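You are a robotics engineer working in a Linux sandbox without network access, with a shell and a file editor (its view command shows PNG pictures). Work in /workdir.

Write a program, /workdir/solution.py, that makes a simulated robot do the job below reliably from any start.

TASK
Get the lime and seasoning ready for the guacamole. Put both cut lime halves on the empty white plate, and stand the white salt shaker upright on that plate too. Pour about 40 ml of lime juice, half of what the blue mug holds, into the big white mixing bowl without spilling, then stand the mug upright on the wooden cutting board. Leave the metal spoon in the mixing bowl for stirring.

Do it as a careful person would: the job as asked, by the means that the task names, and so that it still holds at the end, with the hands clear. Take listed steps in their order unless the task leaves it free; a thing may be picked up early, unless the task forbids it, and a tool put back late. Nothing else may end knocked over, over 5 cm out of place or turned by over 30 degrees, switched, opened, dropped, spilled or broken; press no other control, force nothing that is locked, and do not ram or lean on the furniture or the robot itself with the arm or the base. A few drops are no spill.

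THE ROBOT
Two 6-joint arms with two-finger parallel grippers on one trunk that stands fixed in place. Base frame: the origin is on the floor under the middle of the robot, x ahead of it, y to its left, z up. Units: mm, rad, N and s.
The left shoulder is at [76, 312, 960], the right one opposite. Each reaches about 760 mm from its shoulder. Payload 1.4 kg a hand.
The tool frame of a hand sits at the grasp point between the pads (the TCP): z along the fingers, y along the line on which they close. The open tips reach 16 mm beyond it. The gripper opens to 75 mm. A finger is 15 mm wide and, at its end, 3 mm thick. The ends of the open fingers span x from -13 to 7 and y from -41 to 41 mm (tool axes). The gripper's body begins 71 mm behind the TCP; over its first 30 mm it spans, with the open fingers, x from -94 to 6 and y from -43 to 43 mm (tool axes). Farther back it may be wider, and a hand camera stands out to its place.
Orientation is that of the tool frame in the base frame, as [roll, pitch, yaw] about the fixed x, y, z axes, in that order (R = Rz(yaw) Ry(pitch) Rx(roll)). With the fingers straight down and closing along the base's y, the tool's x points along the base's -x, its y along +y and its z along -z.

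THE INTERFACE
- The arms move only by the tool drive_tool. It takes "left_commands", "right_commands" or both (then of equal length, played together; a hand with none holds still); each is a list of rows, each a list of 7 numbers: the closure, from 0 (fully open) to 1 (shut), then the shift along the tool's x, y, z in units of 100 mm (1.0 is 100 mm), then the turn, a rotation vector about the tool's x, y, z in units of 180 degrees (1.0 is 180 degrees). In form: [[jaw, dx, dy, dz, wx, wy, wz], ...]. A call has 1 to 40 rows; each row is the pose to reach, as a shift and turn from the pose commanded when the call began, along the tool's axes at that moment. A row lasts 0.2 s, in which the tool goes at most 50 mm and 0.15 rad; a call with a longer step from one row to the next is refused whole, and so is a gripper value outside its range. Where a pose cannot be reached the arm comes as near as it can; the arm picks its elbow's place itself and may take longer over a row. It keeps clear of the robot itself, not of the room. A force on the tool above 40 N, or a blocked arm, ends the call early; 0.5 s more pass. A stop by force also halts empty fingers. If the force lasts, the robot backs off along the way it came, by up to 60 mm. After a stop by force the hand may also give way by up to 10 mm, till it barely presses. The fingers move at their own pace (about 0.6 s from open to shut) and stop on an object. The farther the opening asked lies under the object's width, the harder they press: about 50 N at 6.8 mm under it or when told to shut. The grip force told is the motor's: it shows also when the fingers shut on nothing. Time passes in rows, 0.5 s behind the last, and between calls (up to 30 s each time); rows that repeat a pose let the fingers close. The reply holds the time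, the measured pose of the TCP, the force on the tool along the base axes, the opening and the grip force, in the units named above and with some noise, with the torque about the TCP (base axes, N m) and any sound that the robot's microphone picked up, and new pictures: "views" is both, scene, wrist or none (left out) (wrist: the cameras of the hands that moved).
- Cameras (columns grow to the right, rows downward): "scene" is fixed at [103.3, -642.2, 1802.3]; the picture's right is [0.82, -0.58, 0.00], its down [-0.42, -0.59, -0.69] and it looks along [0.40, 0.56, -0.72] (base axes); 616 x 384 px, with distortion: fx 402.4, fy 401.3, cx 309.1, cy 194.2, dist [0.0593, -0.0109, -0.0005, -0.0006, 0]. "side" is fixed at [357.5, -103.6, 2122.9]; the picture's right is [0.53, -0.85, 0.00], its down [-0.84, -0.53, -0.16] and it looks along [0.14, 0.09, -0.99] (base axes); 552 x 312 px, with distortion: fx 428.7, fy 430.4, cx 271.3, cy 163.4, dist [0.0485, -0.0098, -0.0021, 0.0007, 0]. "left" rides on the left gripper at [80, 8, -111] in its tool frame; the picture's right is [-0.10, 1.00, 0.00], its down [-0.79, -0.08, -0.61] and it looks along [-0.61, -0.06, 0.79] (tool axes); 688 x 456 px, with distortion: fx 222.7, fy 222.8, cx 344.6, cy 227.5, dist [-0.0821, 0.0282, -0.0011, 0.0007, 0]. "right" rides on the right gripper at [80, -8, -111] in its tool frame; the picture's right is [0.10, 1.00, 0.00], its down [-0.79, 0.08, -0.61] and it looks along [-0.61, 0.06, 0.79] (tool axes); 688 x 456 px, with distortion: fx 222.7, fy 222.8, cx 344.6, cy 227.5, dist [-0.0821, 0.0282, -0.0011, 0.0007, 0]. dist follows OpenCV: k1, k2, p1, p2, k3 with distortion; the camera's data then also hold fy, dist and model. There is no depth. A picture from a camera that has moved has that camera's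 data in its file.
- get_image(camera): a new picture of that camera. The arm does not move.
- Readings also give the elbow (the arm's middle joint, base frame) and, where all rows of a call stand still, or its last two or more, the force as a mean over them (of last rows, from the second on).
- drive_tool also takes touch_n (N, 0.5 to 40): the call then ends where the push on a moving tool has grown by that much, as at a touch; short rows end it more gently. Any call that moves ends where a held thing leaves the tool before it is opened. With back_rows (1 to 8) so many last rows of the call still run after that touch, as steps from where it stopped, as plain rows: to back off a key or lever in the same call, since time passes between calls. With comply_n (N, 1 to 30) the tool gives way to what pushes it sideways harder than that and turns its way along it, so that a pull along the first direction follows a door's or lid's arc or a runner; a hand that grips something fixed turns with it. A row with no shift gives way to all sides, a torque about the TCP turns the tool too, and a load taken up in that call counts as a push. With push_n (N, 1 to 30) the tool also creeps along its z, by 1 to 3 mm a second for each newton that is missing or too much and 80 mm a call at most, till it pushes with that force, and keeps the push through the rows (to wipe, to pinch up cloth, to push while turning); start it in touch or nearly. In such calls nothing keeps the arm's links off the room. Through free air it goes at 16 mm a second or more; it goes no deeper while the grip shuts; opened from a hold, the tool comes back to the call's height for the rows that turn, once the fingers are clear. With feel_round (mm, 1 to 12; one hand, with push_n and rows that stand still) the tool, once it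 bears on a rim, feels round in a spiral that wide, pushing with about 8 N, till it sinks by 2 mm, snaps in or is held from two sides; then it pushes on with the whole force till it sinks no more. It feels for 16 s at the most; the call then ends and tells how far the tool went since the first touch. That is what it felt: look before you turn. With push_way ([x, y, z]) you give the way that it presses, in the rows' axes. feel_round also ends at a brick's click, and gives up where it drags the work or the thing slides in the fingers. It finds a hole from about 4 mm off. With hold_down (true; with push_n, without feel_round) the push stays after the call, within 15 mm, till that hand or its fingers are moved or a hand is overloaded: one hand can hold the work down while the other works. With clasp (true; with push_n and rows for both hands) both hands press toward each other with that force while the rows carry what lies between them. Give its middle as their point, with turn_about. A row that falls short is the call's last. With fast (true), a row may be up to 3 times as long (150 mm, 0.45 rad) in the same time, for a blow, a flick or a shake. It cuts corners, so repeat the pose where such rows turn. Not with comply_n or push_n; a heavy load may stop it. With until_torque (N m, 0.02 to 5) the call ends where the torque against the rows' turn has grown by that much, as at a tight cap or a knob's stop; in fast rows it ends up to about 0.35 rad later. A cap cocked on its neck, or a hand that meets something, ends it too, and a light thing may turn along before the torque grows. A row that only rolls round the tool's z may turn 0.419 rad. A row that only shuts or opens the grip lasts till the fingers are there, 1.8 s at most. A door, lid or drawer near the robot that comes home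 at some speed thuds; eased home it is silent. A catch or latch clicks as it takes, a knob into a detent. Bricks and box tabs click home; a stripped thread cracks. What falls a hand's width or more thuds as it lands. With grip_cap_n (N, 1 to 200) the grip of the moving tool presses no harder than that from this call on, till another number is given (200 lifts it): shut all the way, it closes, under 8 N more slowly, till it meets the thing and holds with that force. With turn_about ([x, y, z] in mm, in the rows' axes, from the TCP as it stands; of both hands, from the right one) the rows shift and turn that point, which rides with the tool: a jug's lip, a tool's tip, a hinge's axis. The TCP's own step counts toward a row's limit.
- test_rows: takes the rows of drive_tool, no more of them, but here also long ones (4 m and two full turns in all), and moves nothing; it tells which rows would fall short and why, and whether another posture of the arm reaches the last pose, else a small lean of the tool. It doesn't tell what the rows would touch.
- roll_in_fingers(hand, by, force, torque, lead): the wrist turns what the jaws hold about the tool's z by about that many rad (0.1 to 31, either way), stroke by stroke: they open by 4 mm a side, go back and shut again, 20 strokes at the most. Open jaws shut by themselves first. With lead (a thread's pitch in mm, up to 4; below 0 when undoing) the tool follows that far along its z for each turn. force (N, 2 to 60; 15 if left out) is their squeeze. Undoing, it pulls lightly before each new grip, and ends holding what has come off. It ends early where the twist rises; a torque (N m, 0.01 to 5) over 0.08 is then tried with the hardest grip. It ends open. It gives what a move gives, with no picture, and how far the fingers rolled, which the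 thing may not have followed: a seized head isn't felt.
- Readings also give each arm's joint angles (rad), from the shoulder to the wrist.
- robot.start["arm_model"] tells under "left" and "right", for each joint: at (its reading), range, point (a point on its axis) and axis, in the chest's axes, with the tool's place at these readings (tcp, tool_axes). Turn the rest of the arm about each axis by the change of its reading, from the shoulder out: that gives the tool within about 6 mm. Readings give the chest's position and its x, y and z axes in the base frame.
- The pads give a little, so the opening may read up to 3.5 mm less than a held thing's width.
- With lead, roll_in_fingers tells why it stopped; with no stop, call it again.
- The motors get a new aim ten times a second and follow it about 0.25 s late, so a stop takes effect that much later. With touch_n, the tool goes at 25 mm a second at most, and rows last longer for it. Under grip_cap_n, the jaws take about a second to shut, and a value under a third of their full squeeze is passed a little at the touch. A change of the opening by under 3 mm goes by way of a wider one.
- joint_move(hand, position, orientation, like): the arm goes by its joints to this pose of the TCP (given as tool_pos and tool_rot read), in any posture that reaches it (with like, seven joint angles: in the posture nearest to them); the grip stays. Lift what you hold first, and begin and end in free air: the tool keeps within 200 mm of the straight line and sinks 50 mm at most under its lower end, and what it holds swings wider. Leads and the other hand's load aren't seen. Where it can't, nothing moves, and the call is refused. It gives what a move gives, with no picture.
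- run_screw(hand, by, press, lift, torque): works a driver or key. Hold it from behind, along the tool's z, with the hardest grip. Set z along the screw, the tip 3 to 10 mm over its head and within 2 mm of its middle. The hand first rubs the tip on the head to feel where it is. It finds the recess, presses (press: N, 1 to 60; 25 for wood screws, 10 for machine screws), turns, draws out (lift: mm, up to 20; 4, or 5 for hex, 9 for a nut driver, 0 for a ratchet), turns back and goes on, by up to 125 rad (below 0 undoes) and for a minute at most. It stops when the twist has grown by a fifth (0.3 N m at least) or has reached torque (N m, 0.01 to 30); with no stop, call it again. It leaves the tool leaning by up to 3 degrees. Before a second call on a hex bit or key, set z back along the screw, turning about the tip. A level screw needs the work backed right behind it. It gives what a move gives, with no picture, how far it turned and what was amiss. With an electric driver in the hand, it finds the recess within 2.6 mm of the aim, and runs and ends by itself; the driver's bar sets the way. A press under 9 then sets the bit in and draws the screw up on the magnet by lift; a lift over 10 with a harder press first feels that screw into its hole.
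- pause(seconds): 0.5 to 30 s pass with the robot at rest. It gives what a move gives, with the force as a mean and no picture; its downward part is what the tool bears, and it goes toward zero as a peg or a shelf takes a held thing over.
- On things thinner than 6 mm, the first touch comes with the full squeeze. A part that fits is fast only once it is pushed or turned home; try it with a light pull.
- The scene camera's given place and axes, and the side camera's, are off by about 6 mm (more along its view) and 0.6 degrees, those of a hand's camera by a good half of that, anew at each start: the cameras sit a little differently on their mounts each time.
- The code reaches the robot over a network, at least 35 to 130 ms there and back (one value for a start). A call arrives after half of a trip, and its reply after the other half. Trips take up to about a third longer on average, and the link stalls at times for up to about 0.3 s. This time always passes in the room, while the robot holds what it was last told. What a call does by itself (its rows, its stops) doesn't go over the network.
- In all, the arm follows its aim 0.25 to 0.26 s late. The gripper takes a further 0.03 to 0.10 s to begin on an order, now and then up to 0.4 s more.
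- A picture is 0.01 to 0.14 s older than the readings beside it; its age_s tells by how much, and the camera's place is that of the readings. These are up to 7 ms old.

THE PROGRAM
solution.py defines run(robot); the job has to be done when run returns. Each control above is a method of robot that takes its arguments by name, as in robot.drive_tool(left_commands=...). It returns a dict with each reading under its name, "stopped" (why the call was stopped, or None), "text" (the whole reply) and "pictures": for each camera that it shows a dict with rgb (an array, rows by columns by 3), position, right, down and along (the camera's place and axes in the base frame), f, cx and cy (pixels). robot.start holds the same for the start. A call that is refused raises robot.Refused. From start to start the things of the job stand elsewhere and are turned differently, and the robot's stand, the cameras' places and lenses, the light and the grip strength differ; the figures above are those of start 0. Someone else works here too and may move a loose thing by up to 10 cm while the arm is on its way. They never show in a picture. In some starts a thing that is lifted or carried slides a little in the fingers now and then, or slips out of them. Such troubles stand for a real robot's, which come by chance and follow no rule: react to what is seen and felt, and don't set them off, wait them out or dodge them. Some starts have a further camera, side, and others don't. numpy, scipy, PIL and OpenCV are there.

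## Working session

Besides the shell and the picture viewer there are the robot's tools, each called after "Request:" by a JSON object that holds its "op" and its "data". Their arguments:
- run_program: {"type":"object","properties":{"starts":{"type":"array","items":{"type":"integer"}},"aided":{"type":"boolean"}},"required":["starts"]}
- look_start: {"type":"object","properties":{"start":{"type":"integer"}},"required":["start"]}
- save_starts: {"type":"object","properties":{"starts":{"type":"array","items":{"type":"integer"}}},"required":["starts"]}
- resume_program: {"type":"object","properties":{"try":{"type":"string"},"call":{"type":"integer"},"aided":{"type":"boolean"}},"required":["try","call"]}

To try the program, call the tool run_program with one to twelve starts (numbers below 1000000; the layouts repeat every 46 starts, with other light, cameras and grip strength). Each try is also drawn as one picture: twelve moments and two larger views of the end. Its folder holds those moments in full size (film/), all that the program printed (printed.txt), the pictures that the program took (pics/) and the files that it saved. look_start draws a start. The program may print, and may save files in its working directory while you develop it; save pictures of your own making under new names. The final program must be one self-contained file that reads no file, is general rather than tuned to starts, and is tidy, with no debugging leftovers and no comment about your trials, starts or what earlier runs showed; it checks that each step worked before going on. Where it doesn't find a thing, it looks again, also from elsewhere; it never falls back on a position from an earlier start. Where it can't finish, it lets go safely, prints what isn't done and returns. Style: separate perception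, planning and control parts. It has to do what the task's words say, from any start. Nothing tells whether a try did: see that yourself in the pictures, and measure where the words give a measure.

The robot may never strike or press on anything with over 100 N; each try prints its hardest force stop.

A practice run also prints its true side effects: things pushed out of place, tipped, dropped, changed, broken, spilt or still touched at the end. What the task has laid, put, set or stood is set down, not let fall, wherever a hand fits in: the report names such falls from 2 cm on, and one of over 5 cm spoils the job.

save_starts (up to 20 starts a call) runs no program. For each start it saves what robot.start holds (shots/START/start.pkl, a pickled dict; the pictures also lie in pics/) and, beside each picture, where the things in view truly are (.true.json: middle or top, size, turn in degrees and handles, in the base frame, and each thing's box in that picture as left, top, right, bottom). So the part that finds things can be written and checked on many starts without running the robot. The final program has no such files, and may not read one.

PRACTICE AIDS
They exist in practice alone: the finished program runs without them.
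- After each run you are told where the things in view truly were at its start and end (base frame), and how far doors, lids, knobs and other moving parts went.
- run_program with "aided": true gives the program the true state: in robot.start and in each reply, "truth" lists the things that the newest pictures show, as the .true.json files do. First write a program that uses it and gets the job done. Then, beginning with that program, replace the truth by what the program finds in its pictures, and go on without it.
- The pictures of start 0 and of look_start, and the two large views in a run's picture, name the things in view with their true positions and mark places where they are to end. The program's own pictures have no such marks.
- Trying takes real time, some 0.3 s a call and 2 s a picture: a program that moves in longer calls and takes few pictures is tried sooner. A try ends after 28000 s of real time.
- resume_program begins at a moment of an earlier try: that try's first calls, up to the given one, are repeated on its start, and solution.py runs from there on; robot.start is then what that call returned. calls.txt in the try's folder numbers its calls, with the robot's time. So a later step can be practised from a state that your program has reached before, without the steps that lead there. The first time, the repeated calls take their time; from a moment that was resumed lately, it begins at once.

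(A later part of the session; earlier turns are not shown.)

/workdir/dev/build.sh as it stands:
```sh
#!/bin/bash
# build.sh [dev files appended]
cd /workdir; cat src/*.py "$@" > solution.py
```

```bash
cd /workdir; cat src/c*.py src/d*.py | head -c 29500
```

```text
# ======================================================================================
# PLANNING: many candidate poses are rated by reach and clearance; ways go by joint angles
# ======================================================================================

ROOMY = 45.0  # a gap that is as good as any larger one
TRAVEL_GAP = 22.0
HOVER = 65.0  # how far before a grasp or a setting down the straight way begins
HEAVY = 2.0  # the weight from which a load's sag matters
MOST_DROOP = 13.5 * DEG  # how far the hand may hang below its aim
EASY = 1.2  # the cost of a plan that isn't worth bettering by a stop on the way
SECOND_STOP = 2.0  # the cost of needing a further stop
TURNS = np.arange(-180, 180, 7.5) * DEG
PARKED = {hand: hand_pose((270, -380 * MIRROR[hand], 1150), 0.0, 35 * DEG) for hand in HANDS}
PAD = np.array([1.0, 0.0, 10.0])  # the middle of the fingertips' pads
FLATTEST = 70 * DEG  # the hand's pitch up to which its camera stays above what the mug stands on
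SPOON_NECK = np.array([-58.0, 0.0, 14.0])


@dataclass
class Grip:
    opening: float  # on the way to the thing
    release: float  # on the way from it
    force: float
    widths: tuple  # the openings that a good hold may read
    press: float = 0.0  # how far the fingertips go on down before they shut
    pace: float = 14.0  # the mm a row at which the thing is lifted


GRIPS = {"lime": Grip(74, 62, 14, (36, 54)), "salt": Grip(72, 60, 40, (36.5, 44)),
         "mug": Grip(42, 38, 60, (0.8, 26), pace=4.0), "spoon": Grip(34, 26, 30, (1.2, 16), press=6.0)}


class Room:
    """What an arm has to keep clear of."""

    def __init__(self, world, hand, without=()):
        names = [name for name in world.anchors if name not in without and world.holders[name] != hand]
        self.to_board = inverse(world.pose("board"))
        self.walls = [(inverse(world.pose(name)), shape_of(name).walls) for name in names if shape_of(name).walls]
        self.balls = [placed(world.pose(name), shape_of(name).knobs) for name in names
                      if shape_of(name).knobs is not None] + world.leaning_spoon

    def ground_gap(self, spheres):
        """The least gap to counter and board."""
        beyond = np.abs(carry(self.to_board, spheres[..., :3]) - UP * BOARD_THICKNESS / 2)
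        beyond -= np.r_[BOARD_HALF, BOARD_THICKNESS / 2]
        board = np.linalg.norm(np.maximum(beyond, 0), axis=-1) + np.minimum(beyond.max(-1), 0)
        return (np.minimum(board, spheres[..., 2] - COUNTER_TOP) - spheres[..., 3]).min(-1)

    def thing_gap(self, spheres):
        """The least gap to the things and to whatever stands behind the board."""
        centres, radii = spheres[..., :3].reshape(-1, 3), spheres[..., 3].ravel()
        gap = np.minimum(ROOMY + radii, BOARD_HALF[0] + 25 - carry(self.to_board, centres)[:, 0])
        for to_thing, walls in self.walls:
            local = carry(to_thing, centres)
            near = np.flatnonzero(np.linalg.norm(local, axis=1) < 150 + ROOMY + radii)
            section = np.c_[np.hypot(local[near, 0], local[near, 1]), local[near, 2]]
            for r0, z0, r1, z1, thickness in walls:
                start, run = np.array([r0, z0]), np.array([r1 - r0, z1 - z0])
                nearest = start + np.clip((section - start) @ run / (run @ run), 0, 1)[:, None] * run
                gap[near] = np.minimum(gap[near], np.linalg.norm(section - nearest, axis=1) - thickness)
        for balls in self.balls:
            low, high = (balls[:, :3] - balls[:, 3:]).min(0), (balls[:, :3] + balls[:, 3:]).max(0)
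            near = np.flatnonzero(np.linalg.norm(centres - np.clip(centres, low, high), axis=1) < ROOMY + radii)
            gap[near] = np.minimum(gap[near], (cdist(centres[near], balls[:, :3]) - balls[:, 3]).min(1))
        return (gap - radii).reshape(spheres.shape[:-1]).min(-1)

    def gap(self, spheres):
        return np.minimum(self.ground_gap(spheres), self.thing_gap(spheres))


def worry(margin, scale=5.0):
    """The cost of a small margin; endless where none is left."""
    return np.where(margin > 0, np.exp(-np.maximum(margin, 0) / scale), np.inf)


def add_cost(costs, cost_of, poses):
    """Add to the costs of those poses that aren't ruled out yet."""
    able = np.flatnonzero(np.isfinite(costs))
    if len(able):
        costs[able] += cost_of(poses[able])


def combinations(*values):
    """Arrays that together run through every combination of the values."""
    return [array.ravel() for array in np.meshgrid(*values, indexing="ij")]


def backed_off(tool, distance):
    """Tool poses drawn back along the fingers and upward: the way of open fingers."""
    return shift(distance * unit(0.6 * UP - tool[..., :3, 2])) @ tool


def lifted(tool, distance):
    """Tool poses raised and drawn back a little: the way of a load."""
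    return shift(distance * unit(3 * UP - tool[..., :3, 2])) @ tool


def landing(name, in_hand, pitch=FLATTEST):
    """Tool poses in a thing's frame, from where it first touches to where it stands.

    A mug that has swung so far in the fingers that the hand would need more than this pitch
    touches with its foot's edge, and is rocked upright about that.
    """
    tool = inverse(in_hand)
    excess = np.pi - tilt_of(tool) - pitch
    if name != "mug" or excess < 2 * DEG:
        return tool[None]
    edge = spin(2, bearing(tool[:3, 2])) @ shift([MUG_FOOT, 0, 0])
    tools = edge @ spin(1, np.linspace(excess, 0, 20)) @ inverse(edge) @ tool
    pads = carry(tools, [PAD])[:, 0]
    return shift(pads - pads[0]) @ tools[0]


def straight_way(arm, start, goal):
    """Joint angles along the straight way between two tool poses."""
    twist = twist_between(start, goal)
    count = 1 + int(max(np.linalg.norm(twist[:3]) / 4, np.linalg.norm(twist[3:]) / DEG))
    return arm.solve(np.array([nudged(start, twist * k) for k in np.linspace(0, 1, count + 1)]))[0]


class Planner:
    """Plans for one arm in the room as it is known now, without some things."""

    def __init__(self, world, hand, without=()):
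        self.world, self.hand, self.arm = world, hand, world.arm(hand)
        self.room = Room(world, hand, without)
        self.load = world.load_of(hand) if world.load_of(hand) not in without else None

    def heading(self, place):
        return bearing(place - ARM_BASE[self.hand])

    def cost(self, tools, opening):
        """How near tool poses are to the arm's limits and to bumping into something."""
        def bumping(angles):
            body, fingers = arm_spheres(self.hand, self.arm.frames(angles), opening)
            return 2 * worry(self.room.gap(body)) + worry(self.room.thing_gap(fingers), 4.0)

        angles, slack = self.arm.solve(tools)
        costs = worry(slack - 0.5) + 0.1 * (angles[:, 4] - np.pi / 2) ** 2 + 0.03 * angles[:, 5] ** 2
        add_cost(costs, bumping, angles)
        return costs

    def visit_cost(self, tools, opening, costs=0.0):
        """The cost of coming to tool poses and of leaving them along the straight ways."""
        costs = costs + 0.3 * worry(self.arm.solve(lifted(tools, HOVER))[1] + 3)
        add_cost(costs, lambda tools: self.cost(tools, opening), tools)
        for distance in (12, 25, 45, HOVER):
            add_cost(costs, lambda tools: 0.15 * self.cost(backed_off(tools, distance), opening), tools)
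        return costs

    def droop_cost(self, tools, name, in_hand):
        """The cost of how far the hand hangs below its aim with this thing in it."""
        if shape_of(name).weight < HEAVY:
            return np.zeros(len(tools))
        angles = self.arm.solve(tools)[0]
        give = arm_give(self.hand, angles, carry(in_hand, [shape_of(name).centre])[0])
        aims = self.arm.read_pose(angles + 0.9 * shape_of(name).weight * give)
        droop = np.arccos(np.clip((np.sum(aims[:, :3, :3] * tools[:, :3, :3], (1, 2)) - 1) / 2, -1, 1))
        return np.exp(np.minimum(droop - MOST_DROOP, 5 * DEG) / (1.2 * DEG))

    def setting(self, name, in_hand, poses, costs):
        """The best of these poses for setting down a thing so held, and its cost."""
        def load_cost(tools):
            spheres = [placed(lifted(tools, height) @ in_hand, shape_of(name).spheres) for height in (0, 15, 30)]
            return worry(self.room.thing_gap(np.concatenate(spheres, 1)) + 2, 8.0)

        in_hand = inverse(landing(name, in_hand)[-1])
        tools = poses @ inverse(in_hand)
        costs = self.visit_cost(tools, GRIPS[kind_of(name)].release, costs)
        add_cost(costs, load_cost, tools)
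        add_cost(costs, lambda tools: self.droop_cost(tools, name, in_hand), tools)
        return poses[costs.argmin()], costs.min()

    def raised(self, angles, height):
        """A posture with the tool so much higher, drawn toward the robot as far as that needs."""
        tool = self.arm.frames(angles)[3]
        inward = -level(self.heading(tool[:3, 3]))
        across = np.cross(inward, UP)
        options = [nudged(tool, np.r_[height * UP + back * inward, -across * rise * DEG])
                   for back, rise in itertools.product((0, 20, 45, 80, 130), (0, 10, 20))]
        found, slack = self.arm.solve(np.array(options))
        return found[np.argmax(np.minimum(slack, 3))]

    def detours(self, start, goal):
        heights = (0, 30, 60, 100, 150, 200)
        outs, ins = ([end] + [self.raised(end, height) for height in heights[1:]] for end in (start, goal))
        for i, j in sorted(itertools.product(range(len(heights)), repeat=2), key=lambda ij: sum(ij) + max(ij)):
            yield [start, outs[i], ins[j], goal]
        parked = self.arm.solve(PARKED[self.hand])[0]
        for i, j in itertools.product((1, 3, 5), repeat=2):
            yield [start, outs[i], np.r_[outs[i][0], parked[1:]], np.r_[ins[j][0], parked[1:]], ins[j], goal]

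    def route(self, goal):
        """Joint angles from where the arm is to a tool pose, clear of everything and no higher than needed."""
        start, (goal, slack) = self.world.angles(self.hand), self.arm.solve(goal)
        if slack < -6:
            raise Trouble("the place is out of reach")
        room, best, best_lack = copy.copy(self.room), None, np.inf
        room.balls = room.balls + [self.world.spheres(other) + [0, 0, 0, 15] for other in HANDS if other != self.hand]
        for stops in self.detours(start, goal):
            path = np.vstack([np.linspace(a, b, 2 + int(np.abs(b - a).max() / 0.02)) for a, b in zip(stops, stops[1:])])
            frames = self.arm.frames(path)
            parts = list(arm_spheres(self.hand, frames, self.world.opening[self.hand]))
            if self.load:
                poses = frames[3] @ self.world.in_hand(self.load)
                parts.append(placed(poses, shape_of(self.load).spheres))
                if self.load == "mug" and tilt_of(poses).max() > max(21 * DEG, *tilt_of(poses[[0, -1]])) + 4 * DEG:
                    continue
            way = np.r_[0, np.cumsum(np.linalg.norm(np.diff(frames[3][:, :3, 3], axis=0), axis=1))]
            gaps = np.array([room.gap(spheres) for spheres in parts])
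            wanted = np.minimum(np.minimum(gaps[:, :1] + 0.2 * way, gaps[:, -1:] + 0.2 * (way[-1] - way)), TRAVEL_GAP)
            lack = (wanted - gaps).max()
            if lack < best_lack:
                best, best_lack = path, lack
            if lack < 2:
                break
        if best_lack > TRAVEL_GAP / 2:
            raise Trouble("there is no free way")
        return best


# ---- goals: goal(planner, name, in_hand) tells the best pose for a thing so held, and its cost


def on_plate(world, name):
    if name not in world.anchors or "plate" not in world.anchors or world.holders[name]:
        return False
    return np.linalg.norm((world.place(name) - world.place("plate"))[:2]) < (42 if name == "salt" else 68)


def all_turns(places, costs):
    """Upright poses at these places, turned every way, with the places' costs."""
    return (shift(places)[:, None] @ spin(2, TURNS)).reshape(-1, 4, 4), np.repeat(costs, len(TURNS))


def onto_plate(planner, name, in_hand):
    """The lime halves go to the edge of the plate's floor and leave room for the salt."""
    world = planner.world
    middle = world.place("plate") + PLATE_FLOOR * UP
    inner = middle + np.vstack([[0, 0, 0], ring(15, 0, 0, 8)[:, :3], ring(28, 0, 0, 16)[:, :3]])
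    if name == "salt":
        return planner.setting(name, in_hand, *all_turns(inner, np.zeros(len(inner))))
    outer = middle + np.vstack([ring(43, 0, 0, 20), ring(33, 0, 0, 16)])[:, :3]
    room = cdist(outer, inner)
    for other in LIMES:
        if other != name and on_plate(world, other):
            room = np.minimum(room, cdist([world.place(other)], inner))
    costs = 1.5 * worry(room.max(1) - FOOTPRINT["lime"] - FOOTPRINT["salt"], 9.0) - (outer - middle)[:, 0] / 1000
    return planner.setting(name, in_hand, *all_turns(outer, costs + 0.05))


def board_spots(world, name, step):
    """Places on the board that are well away from its edges and from the other things."""
    size, spots = FOOTPRINT[kind_of(name)], grid(world.place("board"), BOARD_HALF, step) + BOARD_TOP * UP
    spots = spots[world.on_board(spots, size + 20)]
    for other in world.anchors:
        if other not in (name, "board", "plate"):
            outline = carry(world.pose(other), np.vstack([solid.corners for solid in shape_of(other).solids]))
            spots = spots[cdist(spots[:, :2], outline[:, :2]).min(1) > size + 15]
            spots = spots[np.linalg.norm((spots - world.place(other))[:, :2], axis=1) > FOOTPRINT[kind_of(other)]]
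    return spots


def onto_board(planner, name, in_hand):
    """Somewhere in easy reach on the board, clear of the ways that the spoon has to take."""
    world = planner.world
    spots = board_spots(world, name, 30)
    costs = np.linalg.norm((spots - ARM_BASE[planner.hand])[:, :2], axis=1) / 1000
    if name != "spoon" and "spoon" in world.anchors:
        base = min(ARM_BASE.values(), key=lambda base: np.linalg.norm(base - world.place("spoon")))
        ways = np.vstack([np.linspace(base, world.place(end), 30) for end in ("spoon", "bowl")])
        costs += 1.5 * np.exp(-(cdist(spots[:, :2], ways[:, :2]).min(1) / 110) ** 2)
    pose, cost = None, np.inf
    for some in np.array_split(np.argsort(costs), 1 + len(spots) // 35):
        if len(some) and np.isinf(cost):
            pose, cost = planner.setting(name, in_hand, *all_turns(spots[some], costs[some]))
    return pose, cost


def into_bowl(planner, name, in_hand):
    """The hand rolls over, so that the spoon's head comes to the bowl's floor with its handle over the rim."""
    floor = planner.world.place("bowl") + BOWL_FLOOR * UP
    heading, pitch, roll, along = combinations(
        planner.heading(floor) + np.arange(-45, 46, 15) * DEG, np.arange(30, 94, 7) * DEG,
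        np.arange(-135, 136, 9) * DEG, (-40, -25, -10, 5))
    poses = hand_pose([0, 0, 0], heading, pitch) @ spin(2, roll) @ in_hand
    slope = np.arcsin(-poses[:, 2, 0])
    poses[:, :3, 3] = floor + along[:, None] * level(bearing(poses[:, :3, 0]))
    spheres = placed(poses, SPOON_SPHERES)
    poses[:, 2, 3] += floor[2] - (spheres[..., 2] - spheres[..., 3]).min(1)

    def leaning(poses):
        gap = planner.room.thing_gap(placed(poses, SPOON_SPHERES[SPOON_SPHERES[:, 0] < -60]))
        return worry(gap, 3.0) + gap / 50

    costs = np.where(np.abs(slope - 46 * DEG) < 14 * DEG, ((slope - 46 * DEG) / (25 * DEG)) ** 2, np.inf)
    add_cost(costs, leaning, poses)
    costs = planner.visit_cost(poses @ inverse(in_hand), GRIPS[name].release, costs)
    return poses[costs.argmin()], costs.min()


@dataclass
class Pour:
    """Ways of tilting the mug sideways about its lip; each field may hold many."""
    lip: np.ndarray  # the place over which the lip stays, as high as the mug's lowest point
    way: np.ndarray  # the bearing toward which the mug tilts
    side: np.ndarray  # 1 or -1: the lip is a quarter turn left or right of the handle

    def __getitem__(self, index):
        return Pour(self.lip[index], self.way[index], self.side[index])

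    def pose(self, tilt):
        return (shift(self.lip + MUG_HEIGHT * np.cos(tilt) * UP) @ spin(2, self.way) @ spin(1, tilt)
                @ shift([-MUG_WALL, 0, -MUG_HEIGHT]) @ spin(2, -self.side * np.pi / 2))


def over_bowl(planner, name, in_hand):
    """The mug pours near the bowl's middle, above its rim and toward the scene camera; this tells a Pour."""
    rim = planner.world.place("bowl") + BOWL_HEIGHT * UP
    offsets = np.vstack([[0, 0, 0], ring(25, 0, 0, 6)[:, :3], ring(50, 0, 0, 12)[:, :3]])
    index, height, way, side = combinations(np.arange(len(offsets)), (14, 26), np.arange(30, 170, 10) * DEG, (-1, 1))
    pours = Pour(rim + offsets[index] + height[:, None] * UP, planner.heading(rim) - side * way, side)
    costs = (np.linalg.norm(offsets[index] + 12 * level(pours.way), axis=1) / 60) ** 4 + height / 150
    costs += 0.2 * (1 - np.cos(pours.way - bearing(planner.world.scene_eye - rim)))
    for tilt in np.array([80, 66, 48]) * DEG:
        tools = pours.pose(tilt) @ inverse(in_hand)
        add_cost(costs, lambda tools: (planner.cost(tools, 14) + planner.droop_cost(tools, name, in_hand)) / 2, tools)
        add_cost(costs, lambda pours: worry(planner.room.gap(placed(pours.pose(tilt), SHAPES[name].spheres))), pours)
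    return pours[costs.argmin()], costs.min()


# ---- grasps


@dataclass
class Move:
    """A grasp and the goal that it is chosen for."""
    cost: float
    hand: str = None
    tool: np.ndarray = None
    goal: object = None


def pinch(point, depth, heading, pitch, cost=0.0):
    """Holds on a point of the spoon, with the fingertips so far below it."""
    askew = np.array([0, -8, 8, -16, 16]) * DEG
    place = point + (6 * np.cos(pitch) + 5 * np.sin(pitch) - depth) * UP
    return hand_pose(place, heading + askew, pitch) @ shift(-PAD), cost + (askew / (20 * DEG)) ** 2


def holds_on(name):
    """Lists of tool poses in a thing's frame, with their costs; those of one list hold it much alike."""
    kind = kind_of(name)
    if kind == "lime":
        return [(hand_pose(22 * UP, TURNS, pitch * DEG), 0.0) for pitch in (20, 28, 35, 41, 46, 50, 53)]
    if kind == "salt":
        return [(hand_pose(height * UP, TURNS, pitch * DEG) @ shift([3, 0, -depth]), cost)
                for height, depth, cost in ((68, 0, 0.0), (79, 4, 0.1), (84, 10, 0.5))
                for pitch in (40, 50, 58, 65, 71, 76, 80, 83)]
    if kind == "spoon":
        return [pinch(np.array([x, 0, z]), z - 2, end, pitch * DEG, cost) for end in (0, np.pi)
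                for x, z, cost in ((-108, 7, 0.0), (-122, 5, 0.2)) for pitch in (18, 28, 37, 44)]
    return [(hand_pose([[39.5, 0, height]], np.pi, pitch * DEG) @ shift([4, 0, -16]), cost)
            for pitch, height, cost in ((40, 42, 0.0), (50, 46, 0.15), (55, 50, 0.4), (60, 52, 0.7), (66, 55, 1.1))]


def holds_for_a_stop(name):
    """Holds that will do for turning a thing or for bringing it nearer."""
    if name == "spoon":
        return [pinch(SPOON_NECK, 3, end, pitch * DEG) for end in (0, np.pi) for pitch in (5, 15, 25, 33, 40, 46, 51)]
    if name == "salt":
        return holds_on(name) + [(hand_pose(83 * UP, TURNS, pitch * DEG) @ shift([3, 0, -depth]), depth / 15)
                                 for depth in (15, 19) for pitch in (80, 83, 85)]
    if name == "mug":
        return holds_on(name) + [
            (hand_pose((MUG_HEIGHT - 11) * UP + side * MUG_WALL * level(part + np.pi / 2), part, pitch * DEG)
             @ shift([2, 0, -2]), 0.0)
            for side in (-1, 1) for pitch in (10, 25, 40, 55) for part in np.array_split(TURNS, 16)]
    return holds_on(name)


def plan_grasp(world, name, goal, holds):
    """The move that is best for taking the thing and for the goal after that."""
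    pose, best = world.pose(name), Move(np.inf)
    options = []
    for hand in HANDS:
        taker, carrier = Planner(world, hand), Planner(world, hand, [name])
        for tools, extra in holds:
            costs = taker.visit_cost(pose @ tools, GRIPS[kind_of(name)].opening, extra)
            tool = tools[costs.argmin()]
            options.append((costs.min() + carrier.droop_cost([pose] @ tool, name, inverse(tool))[0], carrier, tool))
    for cost, carrier, tool in sorted(options, key=lambda option: option[0]):
        if cost < best.cost:
            cost += goal(carrier, name, inverse(tool))[1]
            best = min(best, Move(cost, carrier.hand, pose @ tool, goal), key=lambda move: move.cost)
    return best


def stop_on_the_way(world, name, goal):
    """A goal: a pose on the board from which the thing is easily brought to this goal."""
    spots = np.vstack([world.place(name), board_spots(world, name, 45)])
    apart = np.linalg.norm((spots - world.place(name))[:, :2], axis=1)
    spots = spots[np.argsort(apart)[:12 if name == "mug" else 40]]
    poses, costs = all_turns(spots, np.full(len(spots), np.inf))
    for hand in HANDS:
        planner = Planner(world, hand, [name])
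        options = [(np.min(extra) + goal(planner, name, inverse(tools[0]))[1], tools[0])
                   for tools, extra in holds_on(name)]
        for rest, tool in sorted(options, key=lambda option: option[0])[:4]:
            costs = np.minimum(costs, planner.visit_cost(poses @ tool, GRIPS[kind_of(name)].opening, rest))
    if shape_of(name).round:
        costs = np.repeat(costs.reshape(len(spots), -1).min(1), len(TURNS))
    else:
        easy = np.argsort(costs)[:200]
        turns = np.abs(wrap(bearing(poses[:, None, :3, 0]) - bearing(poses[easy, :3, 0])))
        gone = cdist(poses[:, :2, 3], poses[easy, :2, 3])
        costs = np.minimum(costs, np.min(costs[easy] + SECOND_STOP + turns / (40 * DEG) + gone / 200, 1))
    if name == "spoon":
        costs[~world.on_board(carry(poses, [[SPOON_END, 0, 0]])[:, 0], 10)] = np.inf
        poses = np.vstack([poses @ spin(0, lean * DEG) for lean in (0, -20, 20)])
        costs = np.r_[costs, costs + 0.2, costs + 0.2]
    return lambda planner, name, in_hand: planner.setting(name, in_hand, poses, costs)


def plan_move(world, name, goal):
    """The move to the goal or, where that is hard, to a stop from which it is easier."""
    move = plan_grasp(world, name, goal, holds_on(name))
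    if move.cost > EASY:
        detour = plan_grasp(world, name, stop_on_the_way(world, name, goal), holds_for_a_stop(name))
        if detour.cost + 0.4 < move.cost:
            return detour
    if not move.hand:
        raise Trouble(f"the {name} is out of reach")
    return move


def plan_look(world, point, slant, nearest):
    """A free hand and a tool pose from which its camera looks down on a point at about this slant."""
    best = Move(np.inf)
    for hand in (hand for hand in HANDS if not world.load_of(hand)):
        planner = Planner(world, hand)
        heading, pitch, roll, aside, distance = combinations(
            planner.heading(point) + np.arange(-40, 41, 20) * DEG, np.arange(5, 90, 8) * DEG,
            np.array([-100, -55, 0, 55, 100]) * DEG, np.array([16, 22, 28]) * DEG, nearest + np.array([0, 35, 80, 140]))
        tools = hand_pose([0, 0, 0], heading, pitch) @ spin(2, roll)
        cameras = tools @ world.mounts[hand] @ spin(0, aside)
        tools[:, :3, 3] = point - distance[:, None] * cameras[:, :3, 2] - cameras[:, :3, 3]
        costs = ((np.arccos(-cameras[:, 2, 2]) - slant) / (20 * DEG)) ** 2 + distance / 400 + 0.15 * roll**2
        add_cost(costs, lambda tools: worry(tools[:, 2, 3] - BOARD_TOP - 50), tools)
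        add_cost(costs, lambda tools: planner.cost(tools, FULL_OPENING), tools)
        add_cost(costs, lambda tools: planner.cost(shift(-18 * UP) @ tools, FULL_OPENING), tools)
        best = min(best, Move(costs.min(), hand, tools[costs.argmin()]), key=lambda move: move.cost)
    if not best.hand:
        raise Trouble("no hand can look there")
    return best


# ======================================================================================
# CONTROL: ways become rows for the robot; what the soft joints fall short is made up for
# ======================================================================================

FRICTION = np.array([0.2, 0.45, 0.45, 0.25, 0.28, 0.12]) * DEG
PITCH_JOINTS = np.array([False, True, True, True, False, False])
MOST_BIAS = np.array([1.0, 1.5, 1.5, 2.5, 2.0, 2.0]) * DEG


class Body:
    """Moves the arms and the fingers, and keeps the world's readings fresh.

    A joint's aim leads its angle by the sag under the load, by the rub of its friction,
    and by a bias: what these two leave unexplained.
    """

    def __init__(self, robot, world):
        self.robot, self.world = robot, world
        self.note(robot.start)
        self.aim = dict(world.read)
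        self.rub = {hand: np.zeros(6) for hand in HANDS}
        self.closure = dict.fromkeys(HANDS, 0.0)
        self.weight = dict.fromkeys(HANDS, 0.0)
        self.cameras = [name for name in ("scene", "side") if name in robot.start["pictures"]]
        world.scene_eye = np.array(robot.start["pictures"]["scene"]["position"], float)
        for hand in HANDS:
            world.mounts[hand] = inverse(world.read[hand]) @ camera_pose(robot.start["pictures"][hand])

    def note(self, reply):
        for hand in HANDS:
            pose = shift(reply[hand + "_tool_pos"])
            pose[:3, :3] = Rotation.from_euler("xyz", reply[hand + "_tool_rot"]).as_matrix()
            self.world.note_arm(hand, pose, reply[hand + "_width"])

    def picture(self, camera):
        view = View(camera, self.robot.get_image(camera=camera)["pictures"][camera])
        if camera in HANDS:
            self.world.note_arm(camera, view.given @ inverse(self.world.mounts[camera]), self.world.opening[camera])
        return view

    def wait(self, seconds):
        self.note(self.robot.pause(seconds=seconds))

    def holds(self, hand):
        """Whether the shut fingers have something of the load's width between them."""
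        load = self.world.load_of(hand)
        return bool(load) and self.world.opening[hand] > GRIPS[kind_of(load)].widths[0]

    def guess_aim(self, hand):
        """Work the aim out from the readings, after a call that didn't get to its end."""
        angles = self.world.angles(hand)
        sag = self.weight[hand] * self.give(hand, angles)
        self.rub[hand] = -np.clip(sag, -FRICTION, FRICTION)
        self.aim[hand] = self.world.arm(hand).read_pose(angles + sag + self.rub[hand])

    def correct_aim(self, hand):
        """An empty hand in free air trails its aim by friction alone; any more is an error in the aim."""
        angles = self.world.angles(hand)
        lead = self.world.arm(hand).true_angles(self.aim[hand]) - angles
        if np.any(np.abs(lead) > FRICTION + DEG):
            self.aim[hand] = self.world.arm(hand).read_pose(angles + self.rub[hand])

    def send(self, hand, poses, **options):
        """Drive through poses, as the robot reads them, one for each row."""
        while len(poses):
            steps = inverse(self.aim[hand]) @ poses[:40]
            turns = Rotation.from_matrix(steps[:, :3, :3]).as_rotvec()
            rows = np.c_[np.full(len(steps), self.closure[hand]), steps[:, :3, 3] / 100, turns / np.pi]
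            try:
                reply = self.robot.drive_tool(**{hand + "_commands": rows.tolist()}, **options)
            except self.robot.Refused as refusal:
                raise Trouble(f"the robot refused a move: {refusal}") from refusal
            self.note(reply)
            short = re.search(r"out of reach.*?row (\d+)", reply["text"])
            if reply["stopped"] or short:
                self.guess_aim(hand)
            else:
                self.aim[hand] = self.aim[hand] @ steps[-1]
            if reply["stopped"]:
                raise Trouble(f"the {hand} arm was stopped: {reply['stopped']}")
            poses = poses[int(short[1]) if short else 40:]
            if self.world.load_of(hand) and not self.holds(hand):
                raise Trouble(f"the {self.world.load_of(hand)} slipped out")

    def rows_along(self, hand, poses, pace):
        """Poses along these, so many mm apart, that ease in and out."""
        poses = np.concatenate([[self.aim[hand]], poses])
        twists = np.array([twist_between(a, b) for a, b in zip(poses, poses[1:])])
        sizes = np.maximum(np.linalg.norm(twists[:, :3], axis=1), 300 * np.linalg.norm(twists[:, 3:], axis=1)) + 1e-6
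        way = np.r_[0, np.cumsum(sizes)]
        count = int(way[-1] / pace) + 2
        speeds = np.minimum(np.minimum(np.arange(count) + 1, count - np.arange(count)), 2)
        stations = np.cumsum(speeds) / speeds.sum() * way[-1]
        index = np.clip(np.searchsorted(way, stations) - 1, 0, len(twists) - 1)
        rows = [nudged(poses[i], twists[i] * (station - way[i]) / sizes[i]) for i, station in zip(index, stations)]
        return rows + rows[-1:]

    def give(self, hand, angles):
        """How far the joints give way for each newton that the load weighs."""
        load = self.world.load_of(hand)
        return arm_give(hand, angles, carry(self.world.in_hand(load), [shape_of(load).centre])[0] if load else PAD)

    def bias(self, hand):
        angles = self.world.angles(hand)
        lead = self.world.arm(hand).true_angles(self.aim[hand]) - angles
        return lead - self.weight[hand] * self.give(hand, angles) - self.rub[hand]

    def weigh(self, hand):
        """Correct the weight of a freely hanging load by how far the wrist sags."""
       
```

```bash
cd /workdir; cat src/c*.py src/d*.py | tail -c +29501; cat dev/mock.py
```

```text
 give, weight = self.give(hand, self.world.angles(hand))[3], self.weight[hand]
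        change = self.bias(hand)[3] * give / (give**2 + 0.01**2)
        self.weight[hand] = np.clip(weight + change, 0.75 * weight, 1.3 * weight)

    def follow(self, hand, path, pace, keep_bias=False):
        """Drive along a way of true joint angles.

        Under a heavy load the aim comes back at the end, so that friction bears a part of the weight:
        the robot takes too wide a gap between aim and pose for a blocked arm.
        """
        bias = np.clip(self.bias(hand), -MOST_BIAS, MOST_BIAS) * keep_bias
        sags, rubs = self.weight[hand] * self.give(hand, path), [self.rub[hand]]
        for step, sag in zip(np.diff(path, axis=0), sags):
            limit = FRICTION + 0.1 * np.abs(sag)
            rubs.append(np.clip(rubs[-1] + 5 * step, -limit, limit))
        aims = self.world.arm(hand).read_pose(path + sags + rubs + bias)
        rows, self.rub[hand] = self.rows_along(hand, aims[1:], pace), rubs[-1]
        if self.weight[hand] > HEAVY:
            self.rub[hand] = np.where(PITCH_JOINTS & (sags[-1] < -FRICTION), 0.6 * limit, rubs[-1])
            rows += [rows[-1], self.world.arm(hand).read_pose(path[-1] + sags[-1] + self.rub[hand] + bias)]
        self.send(hand, np.array(rows))

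    def slide(self, hand, goal, pace, keep_bias=False):
        """Go straight to a tool pose."""
        self.follow(hand, straight_way(self.world.arm(hand), self.world.tool(hand), goal), pace, keep_bias)

    def settle(self, hand, goal, tolerance, tries=3):
        """Go on toward a tool pose till the readings are within so many mm of it."""
        for _ in range(tries):
            miss = twist_between(self.world.tool(hand), goal)
            if np.linalg.norm(miss[:3]) + 40 * np.linalg.norm(miss[3:]) < tolerance + 0.4:
                break
            self.slide(hand, goal, 8, keep_bias=True)

    def unload(self, hand):
        """Let what the load stands on take its weight."""
        self.weight[hand] = 0.0
        self.follow(hand, np.array([self.world.angles(hand)] * 2), 8)

    def open(self, hand, opening):
        self.closure[hand] = 1 - opening / FULL_OPENING
        self.send(hand, np.array([self.aim[hand]] * 2))

    def squeeze(self, hand, force):
        """Shut the fingers with this force; tell their opening."""
        self.closure[hand] = 1.0
        self.send(hand, np.array([self.aim[hand]] * 3), grip_cap_n=force)
        return self.world.opening[hand]
exec(open('/workdir/dev/lib.py').read())
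import traceback,os
MOUNT={h:inverse(rpose(start(0),h))@camera_pose(start(0)['pictures'][h]) for h in HANDS}
def desc(h,t):
    z=t[:3,2];return f"{h[0]} p{np.arccos(-z[2])/DEG:.0f} h{wrap(bearing(t[:3,1])-np.pi/2-bearing(t[:3,3]-ARM_BASE[h]))/DEG:.0f}"
N=[0];LAST=[0];_pm=plan_move
def plan_move(*a):
    LAST[0]=_pm(*a);return LAST[0]
class MB(Body):
    def __init__(s,w):
        s.world=w;w.mounts=MOUNT
        for h in HANDS:w.note_arm(h,PARKED[h],75.)
        s.weight=dict.fromkeys(HANDS,0.);s.cameras=['scene'];w.scene_eye=np.array(start(N[0])['pictures']['scene']['position'])
    def follow(s,h,path,pace,keep_bias=False):s.world.note_arm(h,s.world.arm(h).read_pose(path[-1]),s.world.opening[h])
    def weigh(s,h):pass
    def correct_aim(s,h):pass
    def wait(s,t):pass
    def picture(s,c):pass
    def settle(s,*a):pass
    def open(s,h,o):s.world.opening[h]=o
    def squeeze(s,h,f):s.world.opening[h]={14:48,40:40,60:13,30:11,8:13}[f] if not s.world.load_of(h) else 11;return s.world.opening[h]
class MJ(Job):
    def __init__(s,n):
        Job.__init__.__globals__['Body']=lambda r,w:MB(w)
        N[0]=n;Job.__init__(s,None);s.out=[];s.views=[None]*3
        for h in HANDS:s.world.mean[s.world.slots[h+' arm'][3]]=float(os.environ.get('OFF',0))*DEG;s.world.note_arm(h,s.world.arm(h).read_pose(s.world.arm(h).solve(PARKED[h])[0]),75.)
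        for k,p in truth(n).items():s.world.put(k,p,1.)
    def look(s,*a,**k):return True
    def take(s,n,h):
        m=LAST[0];s.out.append(f"{n[:3]}{'' if m.goal.__name__!='<lambda>' else '*'} {m.cost:.1f} {desc(m.hand,m.tool)}");Job.take(s,n,h)
    def pour_out(s,p):
        h=s.world.holders['mug'];t=p.pose(75*DEG)@inverse(s.world.in_hand('mug'));pl=Planner(s.world,h);s.out[-1]+=f" POUR sw{pl.arm.solve(t)[0][4]/DEG-90:.0f} droop{np.log(pl.droop_cost(t[None],'mug',s.world.in_hand('mug'))[0])*1.2+13.5:.1f} cam{wrap(p.way-bearing(s.world.scene_eye-p.lip))/DEG:.0f}"
    def lower(s,n,*a):
        p=Job.lower(s,n,*a);h=s.world.holders[n];s.out[-1]+=' > '+desc(h,s.world.tool(h))+(f' s{np.arcsin(-p[2,0])/DEG:.0f} roll{s.world.angles(h)[5]/DEG:.0f}' if n=='spoon' else '');return p
World.spoon_in_bowl=lambda w,v:1.
print0=print
def print(*a,**k):
    if not str(a[0]).startswith('juice'):print0(*a,**k)
World.juice=lambda w,v:(40. ,1.)
if __name__=='__main__':
  for n in eval(sys.argv[1]):
    j=MJ(n);w=j.world;t0=time.process_time()
    steps=[(lambda k=k:j.put_on_plate(k)) for k in sorted(LIMES,key=lambda k:w.place(k)[0])+['salt']]+[j.pour,j.stand_mug,j.lay_spoon,lambda:[j.park(h) for h in HANDS]]
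    if len(sys.argv)>2:
        for k,o in zip(LIMES+('salt',),([43,0,6],[-20,38,6],[-10,-20,6])):
            if not (k=='salt' and sys.argv[2]=='salt'):w.put(k,shift(w.place('plate')+o),1.)
        steps={'mug':steps[3:],'salt':steps[2:3],'pour':steps[3:5]}[sys.argv[2]]
    for st in steps:
        try:st()
        except Trouble as e:
            j.out.append('!!'+str(e)+' @'+'/'.join(f.name for f in traceback.extract_tb(e.__traceback__)[1:]))
            for h in HANDS:
                if w.load_of(h):w.forget(w.load_of(h))
                w.note_arm(h,PARKED[h],75.)
    print(n,f'{time.process_time()-t0:.0f}s',' | '.join(j.out),flush=True)
```

```bash
cd /workdir; export OMP_NUM_THREADS=1 OPENBLAS_NUM_THREADS=1; dev/build.sh; (timeout 500 python dev/mock.py "[0,4,20]" > /tmp/m1.txt 2>&1 &) ; timeout 500 python dev/mock.py "[11,32,38]" > /tmp/m2.txt 2>&1; sleep 20; cat /tmp/m1.txt /tmp/m2.txt; awk 'length>120' src/*.py
```

```text
0 21s fir 0.5 r p46 h1 > r p46 h-10 | sec 1.4 r p46 h3 > r p46 h4 | sal 0.7 r p71 h-1 > r p71 h23 | mug* 1.2 r p40 h-29 > r p40 h24 | mug 1.2 l p55 h-16 POUR sw17 droop7.5 cam-3 > l p55 h1 | spo* 1.3 l p40 h10 > l p44 h-80 s-0 roll-87 | spo 0.9 r p37 h36 > r p65 h114 s50 roll-101
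4 14s fir* 0.6 l p46 h0 > l p46 h0 | fir 0.6 r p46 h0 > r p46 h-11 | sec* 2.0 l p53 h-1 > l p53 h0 | sec 1.4 r p50 h0 > r p50 h-8 | !!the salt is out of reach @<lambda>/put_on_plate/fetch/plan_move/plan_move | mug* 1.0 l p40 h43 > l p40 h-25 | mug 0.9 l p50 h52 POUR sw-22 droop7.3 cam-1 > l p50 h-1 | spo 0.8 l p44 h-26 > l p51 h-114 s50 roll-102
20 16s fir 0.6 r p46 h-0 > r p46 h-5 | sec 1.8 r p50 h1 > r p50 h-10 | sal 0.7 r p71 h2 > r p71 h-14 | mug* 2.0 l p50 h-30 > l p50 h28 | mug 1.7 r p55 h-38 POUR sw-27 droop7.0 cam68 > r p55 h-2 | spo* 1.8 l p51 h22 > l p51 h-78 s-0 roll-87 | spo 1.1 r p44 h51 > r p58 h-118 s47 roll104
11 34s fir 0.6 r p46 h-3 > r p46 h10 | sec 1.9 r p50 h-0 > r p50 h7 | sal* 3.6 r p80 h-3 > r p80 h-0 | sal 0.5 r p65 h-0 > r p65 h11 | mug* 2.5 l p40 h6 > l p40 h-36 | mug* 1.9 r p40 h33 > r p40 h-38 | mug 1.6 l p60 h26 POUR sw20 droop7.4 cam-8 > l p60 h2 | spo* 3.1 l p51 h9 > l p54 h-70 s-0 roll-77 | spo 2.0 r p37 h33 > r p72 h122 s48 roll-104
32 22s fir 0.6 r p46 h-3 > r p46 h8 | sec 2.2 r p53 h-23 > r p53 h-2 | sal 0.5 r p58 h-1 > r p58 h2 | mug* 2.3 l p55 h27 > l p55 h-36 | mug 1.7 l p60 h39 POUR sw20 droop7.4 cam-1 > l p60 h2 | spo* 3.0 l p46 h-4 > l p49 h-70 s-0 roll-76 | spo 2.0 r p37 h33 > r p72 h122 s48 roll-104
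38 16s fir 0.6 r p46 h1 > r p46 h-12 | sec 1.5 r p50 h3 > r p50 h-2 | sal 2.5 r p76 h12 > r p76 h-14 | mug 1.0 r p55 h-18 POUR sw17 droop7.5 cam33 > r p55 h-0 | spo* 1.2 l p46 h14 > l p46 h-60 s-0 roll-62 | spo 1.0 r p44 h55 > r p65 h112 s49 roll-98
```

```bash
cd /workdir; dev/build.sh dev/hook.py; python -c "import solution"; rm -f log.txt joints.pkl
```

```text
(no output)
```

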